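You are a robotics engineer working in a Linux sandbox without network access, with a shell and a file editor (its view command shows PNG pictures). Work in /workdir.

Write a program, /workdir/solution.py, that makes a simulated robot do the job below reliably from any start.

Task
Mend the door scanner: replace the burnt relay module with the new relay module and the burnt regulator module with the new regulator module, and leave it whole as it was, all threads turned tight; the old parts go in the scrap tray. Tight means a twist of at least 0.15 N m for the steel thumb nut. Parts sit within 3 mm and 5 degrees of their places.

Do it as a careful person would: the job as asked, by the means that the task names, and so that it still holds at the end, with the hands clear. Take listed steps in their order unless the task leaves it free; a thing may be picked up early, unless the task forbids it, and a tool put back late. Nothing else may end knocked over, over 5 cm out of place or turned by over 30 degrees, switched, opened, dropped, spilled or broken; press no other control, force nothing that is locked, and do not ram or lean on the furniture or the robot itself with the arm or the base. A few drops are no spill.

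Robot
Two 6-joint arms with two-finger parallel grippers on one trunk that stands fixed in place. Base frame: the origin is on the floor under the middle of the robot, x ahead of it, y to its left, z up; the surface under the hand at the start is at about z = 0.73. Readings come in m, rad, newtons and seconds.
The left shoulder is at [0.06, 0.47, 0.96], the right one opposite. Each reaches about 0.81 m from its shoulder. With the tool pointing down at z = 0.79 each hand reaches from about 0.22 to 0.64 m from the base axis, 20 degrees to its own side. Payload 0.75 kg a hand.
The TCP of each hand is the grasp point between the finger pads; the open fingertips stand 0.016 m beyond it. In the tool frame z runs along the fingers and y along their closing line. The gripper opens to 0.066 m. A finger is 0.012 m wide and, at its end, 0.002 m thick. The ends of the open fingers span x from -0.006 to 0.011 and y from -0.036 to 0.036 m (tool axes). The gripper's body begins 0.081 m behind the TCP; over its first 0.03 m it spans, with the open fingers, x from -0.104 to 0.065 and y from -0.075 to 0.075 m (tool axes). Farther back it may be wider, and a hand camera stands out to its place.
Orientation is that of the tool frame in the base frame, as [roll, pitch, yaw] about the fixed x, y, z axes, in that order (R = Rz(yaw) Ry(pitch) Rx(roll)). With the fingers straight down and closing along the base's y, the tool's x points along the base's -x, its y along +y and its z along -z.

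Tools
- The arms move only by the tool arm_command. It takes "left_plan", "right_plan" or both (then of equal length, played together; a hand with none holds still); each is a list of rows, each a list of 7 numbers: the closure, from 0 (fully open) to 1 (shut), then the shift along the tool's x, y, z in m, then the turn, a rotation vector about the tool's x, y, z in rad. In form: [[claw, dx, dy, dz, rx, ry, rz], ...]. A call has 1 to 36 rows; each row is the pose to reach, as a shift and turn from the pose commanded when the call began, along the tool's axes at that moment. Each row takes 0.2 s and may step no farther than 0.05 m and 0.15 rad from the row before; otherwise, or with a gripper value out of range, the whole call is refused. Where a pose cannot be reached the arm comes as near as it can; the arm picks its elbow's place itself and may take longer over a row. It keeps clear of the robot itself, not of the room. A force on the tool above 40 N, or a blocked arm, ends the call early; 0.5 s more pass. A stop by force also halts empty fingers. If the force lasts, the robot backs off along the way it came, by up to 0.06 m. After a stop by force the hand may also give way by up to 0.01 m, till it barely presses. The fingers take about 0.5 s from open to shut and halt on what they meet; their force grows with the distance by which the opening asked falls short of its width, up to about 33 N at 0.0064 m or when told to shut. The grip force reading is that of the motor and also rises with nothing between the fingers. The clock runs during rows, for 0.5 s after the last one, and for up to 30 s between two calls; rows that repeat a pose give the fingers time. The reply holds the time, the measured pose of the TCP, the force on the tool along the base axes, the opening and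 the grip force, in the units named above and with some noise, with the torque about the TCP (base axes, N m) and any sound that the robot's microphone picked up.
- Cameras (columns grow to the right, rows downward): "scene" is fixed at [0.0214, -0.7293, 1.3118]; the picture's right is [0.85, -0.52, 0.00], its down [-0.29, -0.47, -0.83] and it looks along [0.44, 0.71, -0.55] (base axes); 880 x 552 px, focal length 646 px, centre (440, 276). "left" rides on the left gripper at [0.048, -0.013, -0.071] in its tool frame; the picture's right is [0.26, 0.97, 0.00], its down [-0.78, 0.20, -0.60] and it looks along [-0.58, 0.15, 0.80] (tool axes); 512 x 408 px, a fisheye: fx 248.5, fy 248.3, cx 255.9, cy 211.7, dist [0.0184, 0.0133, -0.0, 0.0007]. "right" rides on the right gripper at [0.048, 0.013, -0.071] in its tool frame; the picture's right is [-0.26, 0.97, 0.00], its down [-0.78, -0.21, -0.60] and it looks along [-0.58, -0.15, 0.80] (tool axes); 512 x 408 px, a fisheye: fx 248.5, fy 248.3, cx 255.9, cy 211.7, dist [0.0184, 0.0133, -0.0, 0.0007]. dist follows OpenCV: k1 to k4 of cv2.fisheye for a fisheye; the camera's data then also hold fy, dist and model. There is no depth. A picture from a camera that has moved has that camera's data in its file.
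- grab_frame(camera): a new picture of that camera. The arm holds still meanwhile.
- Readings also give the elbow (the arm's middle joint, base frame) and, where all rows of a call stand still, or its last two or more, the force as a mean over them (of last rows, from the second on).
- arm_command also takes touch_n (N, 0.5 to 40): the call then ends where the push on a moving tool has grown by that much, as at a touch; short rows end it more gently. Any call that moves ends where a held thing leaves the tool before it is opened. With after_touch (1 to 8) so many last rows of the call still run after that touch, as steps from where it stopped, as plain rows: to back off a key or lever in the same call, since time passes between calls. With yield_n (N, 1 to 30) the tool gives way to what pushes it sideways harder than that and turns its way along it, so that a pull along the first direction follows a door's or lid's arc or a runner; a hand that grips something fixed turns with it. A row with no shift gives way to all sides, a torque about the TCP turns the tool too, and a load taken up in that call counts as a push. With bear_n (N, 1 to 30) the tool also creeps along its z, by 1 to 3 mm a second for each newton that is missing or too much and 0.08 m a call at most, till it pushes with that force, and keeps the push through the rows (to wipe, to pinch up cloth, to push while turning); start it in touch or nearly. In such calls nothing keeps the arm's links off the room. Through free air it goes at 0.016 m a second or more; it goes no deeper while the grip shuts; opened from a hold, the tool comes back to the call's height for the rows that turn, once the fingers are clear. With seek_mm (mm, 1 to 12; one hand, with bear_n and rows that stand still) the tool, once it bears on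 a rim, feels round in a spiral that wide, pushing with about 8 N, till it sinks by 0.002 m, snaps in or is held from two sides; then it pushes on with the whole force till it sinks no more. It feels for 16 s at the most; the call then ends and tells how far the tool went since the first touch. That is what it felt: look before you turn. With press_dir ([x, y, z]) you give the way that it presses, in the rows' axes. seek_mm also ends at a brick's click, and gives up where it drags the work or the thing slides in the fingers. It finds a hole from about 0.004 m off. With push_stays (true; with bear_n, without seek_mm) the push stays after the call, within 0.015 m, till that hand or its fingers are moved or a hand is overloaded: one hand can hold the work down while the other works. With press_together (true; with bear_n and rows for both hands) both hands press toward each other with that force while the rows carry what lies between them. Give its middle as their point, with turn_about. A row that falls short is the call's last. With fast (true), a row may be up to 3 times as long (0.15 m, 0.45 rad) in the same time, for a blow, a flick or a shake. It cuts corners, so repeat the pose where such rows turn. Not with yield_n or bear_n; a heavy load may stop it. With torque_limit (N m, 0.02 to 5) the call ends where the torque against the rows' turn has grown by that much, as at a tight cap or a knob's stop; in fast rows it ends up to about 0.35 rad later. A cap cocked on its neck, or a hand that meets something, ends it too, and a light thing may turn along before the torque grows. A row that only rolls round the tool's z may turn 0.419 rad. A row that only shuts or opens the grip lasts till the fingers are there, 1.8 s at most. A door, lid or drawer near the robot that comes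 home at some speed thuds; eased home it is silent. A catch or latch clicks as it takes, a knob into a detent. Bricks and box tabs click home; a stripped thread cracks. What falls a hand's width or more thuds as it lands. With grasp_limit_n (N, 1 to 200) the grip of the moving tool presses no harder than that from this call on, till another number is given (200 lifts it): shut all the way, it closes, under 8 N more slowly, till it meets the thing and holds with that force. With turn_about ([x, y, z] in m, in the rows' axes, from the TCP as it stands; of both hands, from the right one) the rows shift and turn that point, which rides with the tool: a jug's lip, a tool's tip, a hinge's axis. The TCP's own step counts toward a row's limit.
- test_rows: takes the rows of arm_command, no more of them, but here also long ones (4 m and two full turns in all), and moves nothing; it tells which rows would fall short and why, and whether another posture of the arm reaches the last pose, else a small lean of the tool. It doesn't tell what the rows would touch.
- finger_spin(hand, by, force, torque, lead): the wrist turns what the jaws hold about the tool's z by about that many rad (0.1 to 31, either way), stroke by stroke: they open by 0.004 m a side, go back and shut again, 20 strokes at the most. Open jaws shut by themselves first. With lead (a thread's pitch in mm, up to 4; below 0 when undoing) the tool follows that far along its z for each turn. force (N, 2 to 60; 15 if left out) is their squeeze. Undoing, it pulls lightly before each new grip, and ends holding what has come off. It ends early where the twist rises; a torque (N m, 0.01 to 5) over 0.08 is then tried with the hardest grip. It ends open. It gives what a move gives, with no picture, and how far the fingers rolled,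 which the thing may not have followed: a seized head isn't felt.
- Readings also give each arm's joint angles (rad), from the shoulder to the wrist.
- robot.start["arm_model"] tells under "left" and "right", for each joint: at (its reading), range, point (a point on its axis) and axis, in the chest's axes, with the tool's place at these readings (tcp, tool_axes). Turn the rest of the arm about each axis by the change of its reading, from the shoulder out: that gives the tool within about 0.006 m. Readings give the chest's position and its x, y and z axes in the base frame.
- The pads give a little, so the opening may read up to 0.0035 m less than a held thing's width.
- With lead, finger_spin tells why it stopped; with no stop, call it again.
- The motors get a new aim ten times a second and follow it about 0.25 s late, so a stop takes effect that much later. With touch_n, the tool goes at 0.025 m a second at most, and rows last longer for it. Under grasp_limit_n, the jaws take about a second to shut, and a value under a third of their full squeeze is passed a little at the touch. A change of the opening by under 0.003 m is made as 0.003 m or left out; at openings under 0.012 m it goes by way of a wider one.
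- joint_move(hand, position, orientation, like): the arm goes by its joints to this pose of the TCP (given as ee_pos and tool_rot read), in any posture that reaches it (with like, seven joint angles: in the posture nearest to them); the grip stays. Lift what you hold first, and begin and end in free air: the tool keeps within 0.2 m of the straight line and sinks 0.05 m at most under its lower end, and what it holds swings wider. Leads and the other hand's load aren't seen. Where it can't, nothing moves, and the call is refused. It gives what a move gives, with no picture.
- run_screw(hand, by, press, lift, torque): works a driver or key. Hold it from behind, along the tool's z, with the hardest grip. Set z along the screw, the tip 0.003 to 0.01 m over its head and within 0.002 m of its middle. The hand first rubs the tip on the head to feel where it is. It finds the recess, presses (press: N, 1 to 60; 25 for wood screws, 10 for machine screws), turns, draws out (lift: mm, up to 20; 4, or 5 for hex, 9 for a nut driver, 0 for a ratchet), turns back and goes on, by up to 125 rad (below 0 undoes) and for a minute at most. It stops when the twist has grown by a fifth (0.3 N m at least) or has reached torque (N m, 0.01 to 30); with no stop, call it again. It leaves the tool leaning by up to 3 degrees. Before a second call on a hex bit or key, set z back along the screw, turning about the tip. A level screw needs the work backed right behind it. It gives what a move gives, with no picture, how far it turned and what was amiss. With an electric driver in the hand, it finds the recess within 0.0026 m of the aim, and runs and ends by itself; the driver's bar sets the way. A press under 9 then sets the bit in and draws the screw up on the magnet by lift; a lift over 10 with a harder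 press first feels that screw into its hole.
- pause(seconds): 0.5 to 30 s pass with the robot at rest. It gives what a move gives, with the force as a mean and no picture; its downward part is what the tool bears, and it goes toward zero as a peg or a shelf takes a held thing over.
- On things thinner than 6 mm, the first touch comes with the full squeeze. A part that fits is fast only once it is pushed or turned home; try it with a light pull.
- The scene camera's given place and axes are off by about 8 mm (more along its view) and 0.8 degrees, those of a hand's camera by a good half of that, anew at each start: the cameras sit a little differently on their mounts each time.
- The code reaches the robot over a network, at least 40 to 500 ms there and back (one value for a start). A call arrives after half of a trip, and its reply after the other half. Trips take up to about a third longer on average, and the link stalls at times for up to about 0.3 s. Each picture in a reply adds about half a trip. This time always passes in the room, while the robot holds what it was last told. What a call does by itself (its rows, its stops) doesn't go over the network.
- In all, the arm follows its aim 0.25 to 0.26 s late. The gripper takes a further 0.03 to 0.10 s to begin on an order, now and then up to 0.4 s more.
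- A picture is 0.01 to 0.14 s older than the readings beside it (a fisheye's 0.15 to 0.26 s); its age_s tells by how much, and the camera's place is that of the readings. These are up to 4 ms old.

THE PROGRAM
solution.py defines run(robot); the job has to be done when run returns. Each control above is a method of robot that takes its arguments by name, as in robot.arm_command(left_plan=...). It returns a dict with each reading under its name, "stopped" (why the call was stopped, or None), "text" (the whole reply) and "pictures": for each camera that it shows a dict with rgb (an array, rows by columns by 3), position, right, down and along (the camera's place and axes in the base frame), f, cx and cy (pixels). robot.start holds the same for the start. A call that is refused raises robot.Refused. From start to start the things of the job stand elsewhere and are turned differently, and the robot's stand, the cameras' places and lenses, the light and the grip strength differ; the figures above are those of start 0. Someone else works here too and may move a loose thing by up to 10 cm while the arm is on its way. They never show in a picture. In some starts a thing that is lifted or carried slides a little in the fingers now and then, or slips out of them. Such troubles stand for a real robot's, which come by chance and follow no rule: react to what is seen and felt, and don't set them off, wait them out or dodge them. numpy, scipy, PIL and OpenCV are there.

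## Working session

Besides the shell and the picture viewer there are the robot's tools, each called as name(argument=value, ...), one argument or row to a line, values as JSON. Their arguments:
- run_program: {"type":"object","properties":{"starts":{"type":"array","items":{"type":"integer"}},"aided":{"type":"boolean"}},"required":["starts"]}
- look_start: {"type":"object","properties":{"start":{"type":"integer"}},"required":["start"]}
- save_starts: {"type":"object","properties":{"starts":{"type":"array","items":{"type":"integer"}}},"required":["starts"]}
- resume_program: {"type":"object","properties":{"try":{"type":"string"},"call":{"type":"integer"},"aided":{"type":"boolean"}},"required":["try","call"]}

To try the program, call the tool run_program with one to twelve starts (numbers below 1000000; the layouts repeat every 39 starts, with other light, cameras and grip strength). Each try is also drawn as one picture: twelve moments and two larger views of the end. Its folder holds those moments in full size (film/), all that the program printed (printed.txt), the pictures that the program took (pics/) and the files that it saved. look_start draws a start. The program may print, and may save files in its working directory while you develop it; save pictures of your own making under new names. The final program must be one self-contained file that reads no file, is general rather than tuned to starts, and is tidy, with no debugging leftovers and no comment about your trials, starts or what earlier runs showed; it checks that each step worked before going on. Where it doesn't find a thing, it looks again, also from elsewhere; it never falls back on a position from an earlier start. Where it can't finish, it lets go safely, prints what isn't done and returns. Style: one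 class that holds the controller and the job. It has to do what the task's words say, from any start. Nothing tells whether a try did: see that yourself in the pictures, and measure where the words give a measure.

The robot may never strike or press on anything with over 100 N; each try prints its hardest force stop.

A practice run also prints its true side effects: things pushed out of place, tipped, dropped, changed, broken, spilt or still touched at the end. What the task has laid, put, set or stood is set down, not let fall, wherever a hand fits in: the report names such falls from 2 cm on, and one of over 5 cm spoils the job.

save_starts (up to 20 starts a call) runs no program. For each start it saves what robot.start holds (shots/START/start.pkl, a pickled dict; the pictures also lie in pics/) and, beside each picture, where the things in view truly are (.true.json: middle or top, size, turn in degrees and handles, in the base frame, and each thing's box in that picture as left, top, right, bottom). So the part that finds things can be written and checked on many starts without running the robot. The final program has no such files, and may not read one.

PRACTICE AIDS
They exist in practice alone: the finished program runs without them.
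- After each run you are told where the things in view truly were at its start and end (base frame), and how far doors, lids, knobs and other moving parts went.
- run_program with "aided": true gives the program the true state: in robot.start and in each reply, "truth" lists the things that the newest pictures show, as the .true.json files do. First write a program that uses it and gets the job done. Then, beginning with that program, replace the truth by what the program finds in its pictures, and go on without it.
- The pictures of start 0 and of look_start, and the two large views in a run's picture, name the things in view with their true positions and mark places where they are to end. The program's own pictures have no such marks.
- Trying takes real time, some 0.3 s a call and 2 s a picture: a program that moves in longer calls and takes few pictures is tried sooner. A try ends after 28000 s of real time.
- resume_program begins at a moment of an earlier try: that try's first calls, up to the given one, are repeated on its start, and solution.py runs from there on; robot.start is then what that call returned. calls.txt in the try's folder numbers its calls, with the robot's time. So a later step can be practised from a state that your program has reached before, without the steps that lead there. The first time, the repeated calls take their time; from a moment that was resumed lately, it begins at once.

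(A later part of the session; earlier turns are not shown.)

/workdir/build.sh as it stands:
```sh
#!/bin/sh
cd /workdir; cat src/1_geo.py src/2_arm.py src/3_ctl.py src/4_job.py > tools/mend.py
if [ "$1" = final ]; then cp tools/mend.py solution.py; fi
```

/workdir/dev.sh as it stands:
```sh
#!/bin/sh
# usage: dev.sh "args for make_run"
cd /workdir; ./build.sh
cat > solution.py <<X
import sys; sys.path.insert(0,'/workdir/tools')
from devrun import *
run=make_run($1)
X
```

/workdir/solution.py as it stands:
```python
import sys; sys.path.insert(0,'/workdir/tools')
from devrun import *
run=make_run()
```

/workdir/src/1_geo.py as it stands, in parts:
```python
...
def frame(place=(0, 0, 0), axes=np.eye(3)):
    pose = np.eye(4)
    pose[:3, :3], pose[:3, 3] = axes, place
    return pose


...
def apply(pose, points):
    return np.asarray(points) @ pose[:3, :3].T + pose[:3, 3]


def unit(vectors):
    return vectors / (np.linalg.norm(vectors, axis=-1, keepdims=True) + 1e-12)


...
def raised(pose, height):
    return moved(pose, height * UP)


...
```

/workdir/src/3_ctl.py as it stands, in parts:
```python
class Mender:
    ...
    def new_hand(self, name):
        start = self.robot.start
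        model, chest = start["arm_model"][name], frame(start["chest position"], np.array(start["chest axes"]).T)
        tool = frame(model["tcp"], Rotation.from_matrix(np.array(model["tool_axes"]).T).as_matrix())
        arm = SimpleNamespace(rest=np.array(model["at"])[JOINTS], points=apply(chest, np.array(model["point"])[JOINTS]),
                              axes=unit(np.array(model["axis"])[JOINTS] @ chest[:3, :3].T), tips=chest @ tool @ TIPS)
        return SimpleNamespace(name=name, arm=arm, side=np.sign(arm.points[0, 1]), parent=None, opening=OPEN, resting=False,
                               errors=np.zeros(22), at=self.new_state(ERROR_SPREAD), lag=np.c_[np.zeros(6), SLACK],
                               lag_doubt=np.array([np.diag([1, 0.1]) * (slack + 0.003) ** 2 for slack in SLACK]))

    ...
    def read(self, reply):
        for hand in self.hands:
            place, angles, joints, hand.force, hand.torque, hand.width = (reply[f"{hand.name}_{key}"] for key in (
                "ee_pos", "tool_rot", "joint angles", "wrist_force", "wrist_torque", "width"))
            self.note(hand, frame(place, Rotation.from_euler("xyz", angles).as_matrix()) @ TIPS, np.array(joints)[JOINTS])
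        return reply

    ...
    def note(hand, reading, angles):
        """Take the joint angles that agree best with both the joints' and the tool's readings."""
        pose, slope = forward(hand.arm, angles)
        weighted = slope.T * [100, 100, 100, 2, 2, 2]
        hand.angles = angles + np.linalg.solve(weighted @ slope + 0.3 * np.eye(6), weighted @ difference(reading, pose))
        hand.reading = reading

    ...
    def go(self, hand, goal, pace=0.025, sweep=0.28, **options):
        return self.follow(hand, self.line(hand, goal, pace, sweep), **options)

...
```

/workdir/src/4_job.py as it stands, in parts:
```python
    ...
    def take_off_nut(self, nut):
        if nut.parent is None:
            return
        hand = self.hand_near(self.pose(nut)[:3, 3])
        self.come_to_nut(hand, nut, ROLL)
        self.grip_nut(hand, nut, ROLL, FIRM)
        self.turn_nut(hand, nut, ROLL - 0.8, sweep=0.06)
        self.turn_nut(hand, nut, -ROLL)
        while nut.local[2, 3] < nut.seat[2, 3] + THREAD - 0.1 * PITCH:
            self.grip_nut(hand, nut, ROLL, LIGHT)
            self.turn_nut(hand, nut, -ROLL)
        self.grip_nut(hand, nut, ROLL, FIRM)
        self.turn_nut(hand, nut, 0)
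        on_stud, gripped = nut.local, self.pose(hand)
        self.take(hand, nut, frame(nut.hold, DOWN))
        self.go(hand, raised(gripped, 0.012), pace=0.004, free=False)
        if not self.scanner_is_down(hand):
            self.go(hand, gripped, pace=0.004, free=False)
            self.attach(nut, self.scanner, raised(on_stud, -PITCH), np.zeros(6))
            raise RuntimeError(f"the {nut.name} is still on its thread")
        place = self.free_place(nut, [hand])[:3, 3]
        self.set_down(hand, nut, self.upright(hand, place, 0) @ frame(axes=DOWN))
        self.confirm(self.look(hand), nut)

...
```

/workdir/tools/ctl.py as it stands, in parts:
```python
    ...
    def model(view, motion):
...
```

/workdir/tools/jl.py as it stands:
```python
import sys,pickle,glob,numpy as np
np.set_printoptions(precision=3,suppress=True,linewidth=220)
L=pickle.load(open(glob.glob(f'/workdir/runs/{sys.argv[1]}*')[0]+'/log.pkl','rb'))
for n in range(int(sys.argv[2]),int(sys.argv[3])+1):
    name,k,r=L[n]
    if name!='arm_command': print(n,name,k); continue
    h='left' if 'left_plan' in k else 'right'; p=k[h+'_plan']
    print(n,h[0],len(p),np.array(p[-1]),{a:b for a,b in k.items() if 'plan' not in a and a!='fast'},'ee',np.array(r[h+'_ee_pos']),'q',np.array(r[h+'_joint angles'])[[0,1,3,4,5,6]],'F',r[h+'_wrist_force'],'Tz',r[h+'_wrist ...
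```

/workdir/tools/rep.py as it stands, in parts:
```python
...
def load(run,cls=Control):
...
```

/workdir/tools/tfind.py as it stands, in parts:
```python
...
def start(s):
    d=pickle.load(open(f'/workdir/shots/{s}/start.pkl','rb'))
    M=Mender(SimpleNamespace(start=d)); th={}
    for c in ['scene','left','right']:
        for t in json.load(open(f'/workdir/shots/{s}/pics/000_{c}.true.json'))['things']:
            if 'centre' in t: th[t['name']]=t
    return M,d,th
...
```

```bash
cd /workdir; python3 -c "
import pickle,numpy as np
np.set_printoptions(precision=3,suppress=True)
d=pickle.load(open('shots/2/start.pkl','rb'))
for h in ('left','right'):
    m=d['arm_model'][h]
    for k in m: print(h,k,np.array(m[k]).tolist())
"; sed -n 52,103p runs/022_start2/printed.txt | cut -c1-150
```

```text
left at [1.0006, 0.7662, 0.0, 0.5894, 0.00175, 1.80293, 0.99449]
left range [[-3.05433, 3.05433], [-1.81514, 1.22173], [0.0, 0.0], [0.03491, 3.10669], [-3.05433, 3.05433], [-1.8326, 2.19911], [-3.05433, 3.05433]]
left point [[0.06, 0.47, -0.0481], [0.06, 0.47, 0.0], [0.06, 0.47, 0.0], [0.1955, 0.2588, 0.1749], [0.3009, 0.0943, 0.2175], [0.3537, 0.012, 0.2389], [0.3525, 0.0135, 0.1342]]
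left axis [[0.0, 0.0, -1.0], [0.8418, 0.5398, 0.0], [0.0, 0.0, 0.0], [0.8418, 0.5398, 0.0], [-0.5273, 0.8224, -0.2134], [0.842, 0.5395, -0.0017], [0.0106, -0.0135, 0.9999]]
left slides [False, False, False, False, False, False, False]
left tcp [0.3516, 0.0147, 0.0392]
left tool_axes [[-0.9999, 0.0057, 0.0099], [0.0058, 0.9999, 0.0134], [-0.0098, 0.0135, -0.9999]]
right at [0.32254, 0.26773, 0.0, 1.42803, -0.0007, 1.45944, 0.31992]
right range [[-3.05433, 3.05433], [-1.81514, 1.22173], [0.0, 0.0], [0.03491, 3.10669], [-3.05433, 3.05433], [-1.8326, 2.19911], [-3.05433, 3.05433]]
right point [[0.06, -0.47, -0.048], [0.06, -0.47, 0.0], [0.06, -0.47, 0.0], [0.1897, -0.4266, 0.2736], [0.3779, -0.3637, 0.2487], [0.472, -0.3323, 0.2362], [0.4707, -0.3328, 0.1315]]
right axis [[0.0, 0.0, 1.0], [-0.317, 0.9484, 0.0], [0.0, 0.0, 0.0], [-0.317, 0.9484, 0.0], [0.941, 0.3146, -0.1245], [-0.3171, 0.9484, -0.0007], [-0.0126, -0.0049, -0.9999]]
right slides [False, False, False, False, False, False, False]
right tcp [0.4696, -0.3333, 0.0365]
right tool_axes [[-0.9999, -0.002, 0.0118], [-0.002, 1.0, -0.0049], [-0.0118, -0.0049, -0.9999]]
#21 ===== STEP 1 bring_scanner [] t=36
#21 put_aside new relay 
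#21   inspect new relay 
#21     look_over left [0.4 0.  0.7] 0.07 0 
#26       see l left: ok 0.94 d[-0.  0. -0.][-0. -0. -0.] (399.3,35.1,70.6|-25.4,t0.5) 
#26     see l new relay: NO 0.01 d[-1.2  0.2 -0.2][ 0.1 -0.1  0. ] (400.4,37.0,0.2|141.0,t1.7) err[-77.9  25.1   0.2] dyaw 12.0 tilt 0
#26     see l new relay: NO 0.01 d[-1.2  0.3 -0.2][ 0.1 -0.1  0.1] (400.4,37.0,0.2|141.0,t1.7) err[-77.9  25.1   0.2] dyaw 12.0 tilt 0
Trouble: the new relay isn't where it was
#26 free_hands 
#27   grip l 84 () -> 65.9
#29   grip r 84 () -> 65.9
#33 seek [array([0.4, 0. , 0.7])] 
#33   look_over left [0.4 0.  0.7] 0.17 0 
#36     see l left: ok 1.0 d[-0.  0.  0.][-0.  0. -0.] (399.8,39.2,171.2|-6.8,t0.5) 
#36   match new relay 0.52 (483.6,13.1,1.4|-48.6,t0.8)
#36   match new relay 0.77 (483.7,13.1,1.2|131.3,t1.3)
#36   match new relay 0.18 (458.5,-5.5,3.3|-56.4,t0.1)
#36   match new relay 0.19 (458.5,-5.7,3.6|123.7,t0.2)
#36   see l new relay: ok 0.76 d[-0.9 -0.3  2.3][-0.5 -1.9 -0.1] (483.2,13.0,0.5|131.2,t1.8) err[4.9 1.1 0.5] dyaw 2.2 tilt 0
#36 put_aside new relay 
#36   inspect new relay 
#36     look_over left [0.5 0.  0.7] 0.07 0 
#38       see l left: ok 1.0 d[-0.  0.  0.][-0.  0. -0.] (447.9,49.7,68.7|177.3,t0.1) 
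#38     see l new relay: ok 0.74 d[-3.2 -2.5 -2.5][ 0.   0.2 -0.1] (479.5,11.2,-0.6|131.0,t1.8) err[ 1.4 -0.5 -0.6] dyaw 2.0 tilt 0
#38     match new relay 0.74 (479.4,11.0,-0.6|131.1,t1.8)
#38     match new relay 0.45 (479.5,11.0,-0.7|-48.9,t1.8)
#38   move new relay (270.1,1.5,0.0|0.0,t0.0) {'yaws': array([0. , 1.6, 3.1, 4.7]), 'lean': 0.75}
#38     pick left new relay (1.8,0.0,-727.5|180.0,t17.2) 
#40       see l new relay: ok 0.9 d[-1.7 -1.8  0.1][-0.4  0.  -0.2] (479.7,10.9,-0.5|129.5,t1.7) err[ 1.6 -0.8 -0.5] dyaw 0.5 tilt 0
#42       see l new relay: ok 0.9 d[-0.3  0.3 -0. ][-0.1  0.1  0.1] (479.7,11.3,-0.5|129.6,t1.7) err[ 1.6 -0.4 -0.5] dyaw 0.6 tilt 0
#49       settle l 7 calls miss[-0.5 -0.1 -1.1][ 0.1 -0.3 -0. ]
#53       settle l 4 calls miss[-0.2 -0.4  0.5][-0.3 -0.3  0. ]
#54       grip l 0 () -> 18.7
#54     set_down left new relay (270.1,1.5,0.0|0.0,t0.0) 
#58       see l new relay: ok 0.76 d[-1.   0.   0.1][-0.1  0.2 -0.1] (271.4,0.6,21.3|-0.1,t0.4) err[ 0.3 -0.4 -1.7] dyaw 0.9 tilt 1
#60       settle l 2 calls miss[ 0.4 -0.1 -0.7][0.2 0.2 0.1]
#61       release left new relay None (269.4,3.2,0.0|-0.1,t0.0) 
#62         grip l 37 () -> 36.7
#64     see l new relay: ok 0.64 d[ 2.2 -0.1  0.3][0.3 0.4 0.1] (269.5,3.1,0.0|-0.2,t0.0) err[ 0.5 -0.9  0. ] dyaw 0.8 tilt 0
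#64 move scanner (375.0,0.0,0.0|0.0,t0.0) 
#66   pick right scanner (0.0,0.0,-703.0|0.0,t0.0) 
#69     see r scanner: ok 0.75 d[0.1 0.1 0.3][ 0.1 -0.1 -0.1] (420.2,-113.5,0.0|1.8,t0.0) err[2.2 1.5 0.5] dyaw 1.8 tilt 0
#71     see r scanner: ok 0.77 d[-0. -0.  0.][-0. -0.  0.] (420.2,-113.4,0.0|1.8,t0.0) err[2.2 1.6 0.5] dyaw 1.8 tilt 0
#72     settle r 1 calls miss[-0.5 -0.3  0.3][ 0.1  0.1 -0.1]
#73     settle r 1 calls miss[ 0.2  0.1 -0.5][ 0.   0.1 -0.1]
#74     grip r 0 () -> 57.2
#74   set_down right scanner (375.0,0.0,0.0|0.0,t0.0) 
#77     see r scanner: ok 0.73 d[ 0.2  0.2 -0. ][-0.  -0.3 -0.2] (375.0,-0.1,11.1|0.1,t0.3) err[-1.2  0.   0.6] dyaw 2.1 tilt 0
#78     settle r 1 calls miss[-0.7  0.4 -0.6][ 0.5  0.2 -0.1]
#79     release right scanner None (375.7,-1.4,0.0|0.1,t0.0) 
#80       grip r 75 () -> 65.9
#82   see r scanner: ok 0.76 d[-0.5  0.4  0.6][ 0.1 -0.   0.1] (375.7,-1.3,0.0|0.1,t0.0) err[-0.3  0.7  0.5] dyaw 2.1 tilt 0
```

```bash
cd /workdir; sed -n 296,304p runs/022_start2/printed.txt | cut -c1-150; echo; sed -n 358,372p runs/022_start2/printed.txt | cut -c1-150; python3 tools/jl.py 022 474 484
```

```text
#362 grip l 36 () -> 36.4
#364 see l scanner: ok 0.74 d[-0.3  0.6  0.4][-0.3 -0.   0.7] (372.2,5.1,0.0|2.9,t0.0) err[0.2 2.1 0.5] dyaw 0.9 tilt 0
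#365 settle l 1 calls miss[-0.  -0.1  0.9][-0.3 -0.2  0.2]
#366 grip l 0 (14,) -> 21.2
   #367 STOPPED stopped in row 5 (left hand): the held thing left the tool; the commanded pose is now the measured one
Trouble: the left hand was stopped: stopped in row 5 (left hand): the held thing left the tool; the commanded pose is now the measured one
#367 free_hands 
#368   grip l 18 () -> 18.0
#370   grip r 84 () -> 65.9

#466 grip l 0 (14,) -> 22.0
#468 grip l 36 () -> 35.6
#470 see l scanner: ok 0.71 d[-0.1 -0.1 -0.2][ 0.  -0.   0.1] (364.4,3.2,0.0|7.9,t0.0) err[0.4 0.2 0.5] dyaw 0.9 tilt 0
#470 settle l 0 calls miss[-0.3 -0.   0.6][-0.2  0.  -0. ]
#471 grip l 0 (14,) -> 22.0
#473 grip l 36 () -> 35.6
#475 see l scanner: ok 0.7 d[-0.1  0.2 -0.3][ 0.  -0.   0.1] (364.2,3.4,0.0|8.0,t0.0) err[0.2 0.4 0.5] dyaw 1.0 tilt 0
#475 settle l 0 calls miss[ 0.2 -0.1  0.7][-0.2 -0.1  0.1]
#476 grip l 0 (200,) -> 21.2
#479 match scanner 0.90 (360.7,7.0,2.3|9.9,t1.6)
#479 set_down left left nut (410.1,171.5,0.0|42.0,t0.0) 
#482   see l left nut: ok 0.6 d[-1.2 -1.7 -0.7][ 1.2 -1.1 -0. ] (402.2,167.6,79.3|41.9,t1.5) err[-2.9 -1.5  5.3] dyaw -52.1 tilt 5
   #483 STOPPED stopped in row 6 (left hand): the force on the tool passed its limit at 46 N (the readings are from after the stop); the commanded pos
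Trouble: the left hand was stopped: stopped in row 6 (left hand): the force on the tool passed its limit at 46 N (the readings are from after the stop
#483 free_hands 
474 l 5 [ 0.455  0.003  0.001  0.012  0.02   0.006 -0.695] {} ee [0.354 0.06  0.827] q [ 0.958  0.667  1.36  -0.028  1.107 -0.864] F [-2.7, 3.6, 1.1] Tz -0.02 w 0.0356 
475 grab_frame {'camera': 'left'}
476 l 2 [ 1. -0. -0. -0.  0.  0.  0.] {'grasp_limit_n': 200} ee [0.354 0.06  0.827] q [ 0.958  0.668  1.356 -0.026  1.108 -0.866] F [-5.3, 6.9, 0.7] Tz -0.07 w 0.0212 
477 l 12 [ 1.     0.007  0.002 -0.011  0.011 -0.025 -2.801] {} ee [0.356 0.067 0.828] q [ 0.948  0.653  1.384 -0.026  1.091  1.934] F [2.9, -6.3, -6.2] Tz -0.05 w 0.0209 
478 l 6 [ 1.     0.004 -0.001 -0.015  0.01   0.003 -0.001] {} ee [0.352 0.067 0.832] q [ 0.953  0.644  1.382 -0.024  1.115  1.937] F [2.7, -5.3, -10.1] Tz -0.02 w 0.0209 
479 grab_frame {'camera': 'left'}
480 l 4 [ 1.     0.002  0.004 -0.005 -0.014 -0.005  0.   ] {} ee [0.348 0.069 0.836] q [ 0.956  0.641  1.377 -0.024  1.141  1.948] F [3.1, -5.9, -10.9] Tz 0.01 w 0.0209 
481 l 7 [ 1.    -0.124  0.006  0.002  0.006 -0.006  0.241] {} ee [0.407 0.167 0.841] q [ 0.724  0.52   1.571 -0.019  1.049  1.468] F [5.9, -8.1, -8.3] Tz 0.06 w 0.0209 
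482 grab_frame {'camera': 'left'}
483 l 8 [ 1.    -0.002  0.005  0.093 -0.021  0.033  0.002] {} ee [0.415 0.173 0.817] q [0.695 0.565 1.588 0.005 0.983 1.426] F [-4.5, 3.7, 2.8] Tz 0.03 w 0.0209 stopped in row 6 (left hand): 
484 l 5 [ 1.    -0.001 -0.008  0.043 -0.009 -0.006  0.736] {} ee [0.416 0.172 0.817] q [ 0.7    0.571  1.576 -0.005  0.991  1.133] F [-0.2, -0.7, 7.1] Tz -0.09 w 0.0209 stopped in row 3 (left hand): 
```

```bash
cd /workdir; python3 - <<'E'
p='src/3_ctl.py'; s=open(p).read()
old=s[s.index("        arm = SimpleNamespace(rest="):s.index("                               errors=np.zeros(22)")]
new='''        points = apply(chest, np.array(model["point"])[JOINTS])
        side = np.sign(points[0, 1])
        signs = np.array([-side, 1, 1, -side, 1, -side])
        arm = SimpleNamespace(rest=signs * np.array(model["at"])[JOINTS], points=points, signs=signs, tips=chest @ tool @ TIPS,
                              axes=signs[:, None] * unit(np.array(model["axis"])[JOINTS] @ chest[:3, :3].T))
        return SimpleNamespace(name=name, arm=arm, side=side, parent=None, opening=OPEN, resting=False,
'''
s=s.replace(old,new)
s=s.replace('''            self.note(hand, frame(place, Rotation.from_euler("xyz", angles).as_matrix()) @ TIPS, np.array(joints)[JOINTS])
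''','''            reading = frame(place, Rotation.from_euler("xyz", angles).as_matrix()) @ TIPS
            self.note(hand, reading, hand.arm.signs * np.array(joints)[JOINTS])
''')
open(p,'w').write(s)
p='src/4_job.py'; s=open(p).read()
s=s.replace("self.go(hand, raised(gripped, 0.012), pace=0.004, free=False)","self.go(hand, raised(gripped, 0.02), pace=0.004, free=False)")
open(p,'w').write(s)
E
./dev.sh ""
```

```text
(no output)
```

run_program(
  starts=[2],
  aided=true,
)

```text
start 2: the program ran to its end; ended at 1483 s after 1066 calls; force stops 0; side effects: none; picture: runs/023_start2/film.png
truly, at the start (base frame, m): scanner cover middle [0.418, -0.115, 0.774], turned -90.0 degrees; new relay module middle [0.392, 0.037, 0.753], turned 49.0 degrees; new regulator module middle [0.341, 0.181, 0.753], turned 126.0 degrees; steel thumb nut middle [0.418, -0.049, 0.808], turned -90.0 degrees; steel thumb nut middle [0.418, -0.181, 0.808], turned -90.0 degrees; door scrap top [0.329, -0.415, 0.745], turned -90.0 degrees; scanner back plate middle [0.418, -0.115, 0.776], turned -90.0 degrees; scrap tray middle [0.329, -0.415, 0.755], turned -90.0 degrees; grey project board middle [0.406, -0.115, 0.735], turned -90.0 degrees; leaflet middle [0.682, -0.102, 0.863], turned -91.0 degrees
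truly, at the end (base frame, m): scanner cover middle [0.419, -0.114, 0.774], turned -89.0 degrees; steel thumb nut middle [0.418, -0.047, 0.808], turned -67.0 degrees; steel thumb nut middle [0.42, -0.179, 0.808], turned -70.0 degrees; burnt relay module middle [0.327, -0.383, 0.757], turned -91.0 degrees; burnt regulator module middle [0.328, -0.447, 0.757], turned -90.0 degrees; door scrap top [0.329, -0.415, 0.745], turned -90.0 degrees; scrap tray middle [0.329, -0.415, 0.755], turned -90.0 degrees; scanner back plate middle [0.419, -0.113, 0.776], turned -89.0 degrees; grey project board middle [0.406, -0.115, 0.735], turned -90.0 degrees; blue plug middle [0.424, 0.642, 0.736], turned 90.0 degrees; leaflet middle [0.682, -0.102, 0.863], turned -91.0 degrees
8,-0.5,0.0|-1.7,t0.0) err[0.8 0.5 0.5] dyaw 0.3 tilt 0
#991 settle r 4 calls miss[0.1 0.3 0.7][ 0.3 -0.2 -0.1]
#992 grip r 0 (14,) -> 21.6
#995 grip r 36 () -> 35.6
#998 see r scanner: ok 0.72 d[-0.8 -0.9 -0.2][ 0.  -0.1 -0.7] (373.0,-1.3,0.0|-2.3,t0.0) err[1.  0.7 0.5] dyaw 0.7 tilt 0
#1005 settle r 7 calls miss[1.4 1.3 1.2][ 0.1 -0.2  0.3]
#1006 grip r 0 (14,) -> 22.0
#1009 grip r 36 () -> 35.6
#1012 see r scanner: ok 0.71 d[-0.6 -0.8 -0.4][-0.  -0.1 -0.5] (372.4,-2.0,0.0|-2.7,t0.0) err[ 0.4 -0.   0.5] dyaw 0.3 tilt 0
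#1013 settle r 1 calls miss[-0.2 -0.3  0.1][ 0.  -0.1 -0.1]
#1014 grip r 0 (14,) -> 21.6
#1016 tighten right right nut 
#1017   grip r 36 () -> 35.6
#1020   see r scanner: ok 0.72 d[-0.4 -0.1 -0.1][ 0.1 -0.1 -0.2] (372.0,-2.2,0.0|-3.0,t0.0) err[-0.  -0.2  0.5] dyaw 0.0 tilt 0
#1022   settle r 2 calls miss[ 0.8 -0.1 -0.1][0.2 0.  0.1]
#1023   grip r 0 (200,) -> 21.2
   #1025 STOPPED stopped in row 13 (right hand): the torque grew by the amount asked; the commanded pose is now the measured one
#1026   grip r 36 () -> 36.0
#1028   see r scanner: ok 0.78 d[ 0.3 -0.2 -0. ][ 0.  -0.  -0.6] (372.2,-2.4,0.0|-3.5,t0.0) err[0.2 0.6 0.5] dyaw 0.5 tilt 0
#1035   settle r 7 calls miss[0.9 1.2 0.3][-0.2 -0.7  0.1]
#1036   grip r 0 (200,) -> 20.9
#1040 grip r 40 () -> 40.0
#1041 ===== STEP 18 return_scanner [] t=1451
#1041 move scanner (420.4,-113.2,0.0|1.6,t0.0) 
#1041   pick right scanner (0.0,0.0,-703.0|0.0,t0.0) 
#1043     see r scanner: ok 0.82 d[-0.  -0.3 -0.5][-0.   0.  -0.1] (372.2,-2.6,0.0|-3.6,t0.0) err[0.2 0.4 0.5] dyaw 0.4 tilt 0
#1045     see r scanner: ok 0.83 d[-0.2 -0.2 -0.4][-0.  0. -0.] (372.1,-2.7,0.0|-3.7,t0.0) err[0.1 0.3 0.5] dyaw 0.3 tilt 0
#1048     settle r 3 calls miss[-0.5  0.3 -0.6][-0.   0.2 -0.2]
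#1050     settle r 2 calls miss[-0.4 -0.3 -0.6][-0.3  0.2 -0.1]
#1051     grip r 0 () -> 57.2
#1051   set_down right scanner (420.4,-113.2,0.0|1.6,t0.0) 
#1054     see r scanner: ok 0.77 d[-0.2  0.  -0.9][ 0.6  0.1 -0.2] (415.8,-112.7,0.6|1.9,t1.2) err[1.6 0.3 0.1] dyaw -0.1 tilt 1
#1055     settle r 1 calls miss[-1.1 -0.7 -0.8][-0.3 -0.5  0.2]
#1056     release right scanner None (420.7,-113.0,0.0|1.3,t0.0) 
#1057       grip r 75 () -> 65.9
#1059   see r scanner: ok 0.8 d[-0.3  0.1  0.1][0.  0.  0.1] (420.4,-112.9,0.0|1.5,t0.0) err[1.4 0.1 0.5] dyaw 0.5 tilt 0
#1059 ===== STEP 19 f [] t=1472
#1059 free_hands 
#1060   grip l 58 () -> 58.0
#1062   grip r 84 () -> 65.9
The scanner is mended.
END calls 1066 time 1482.7 cpu 53.087177316
```

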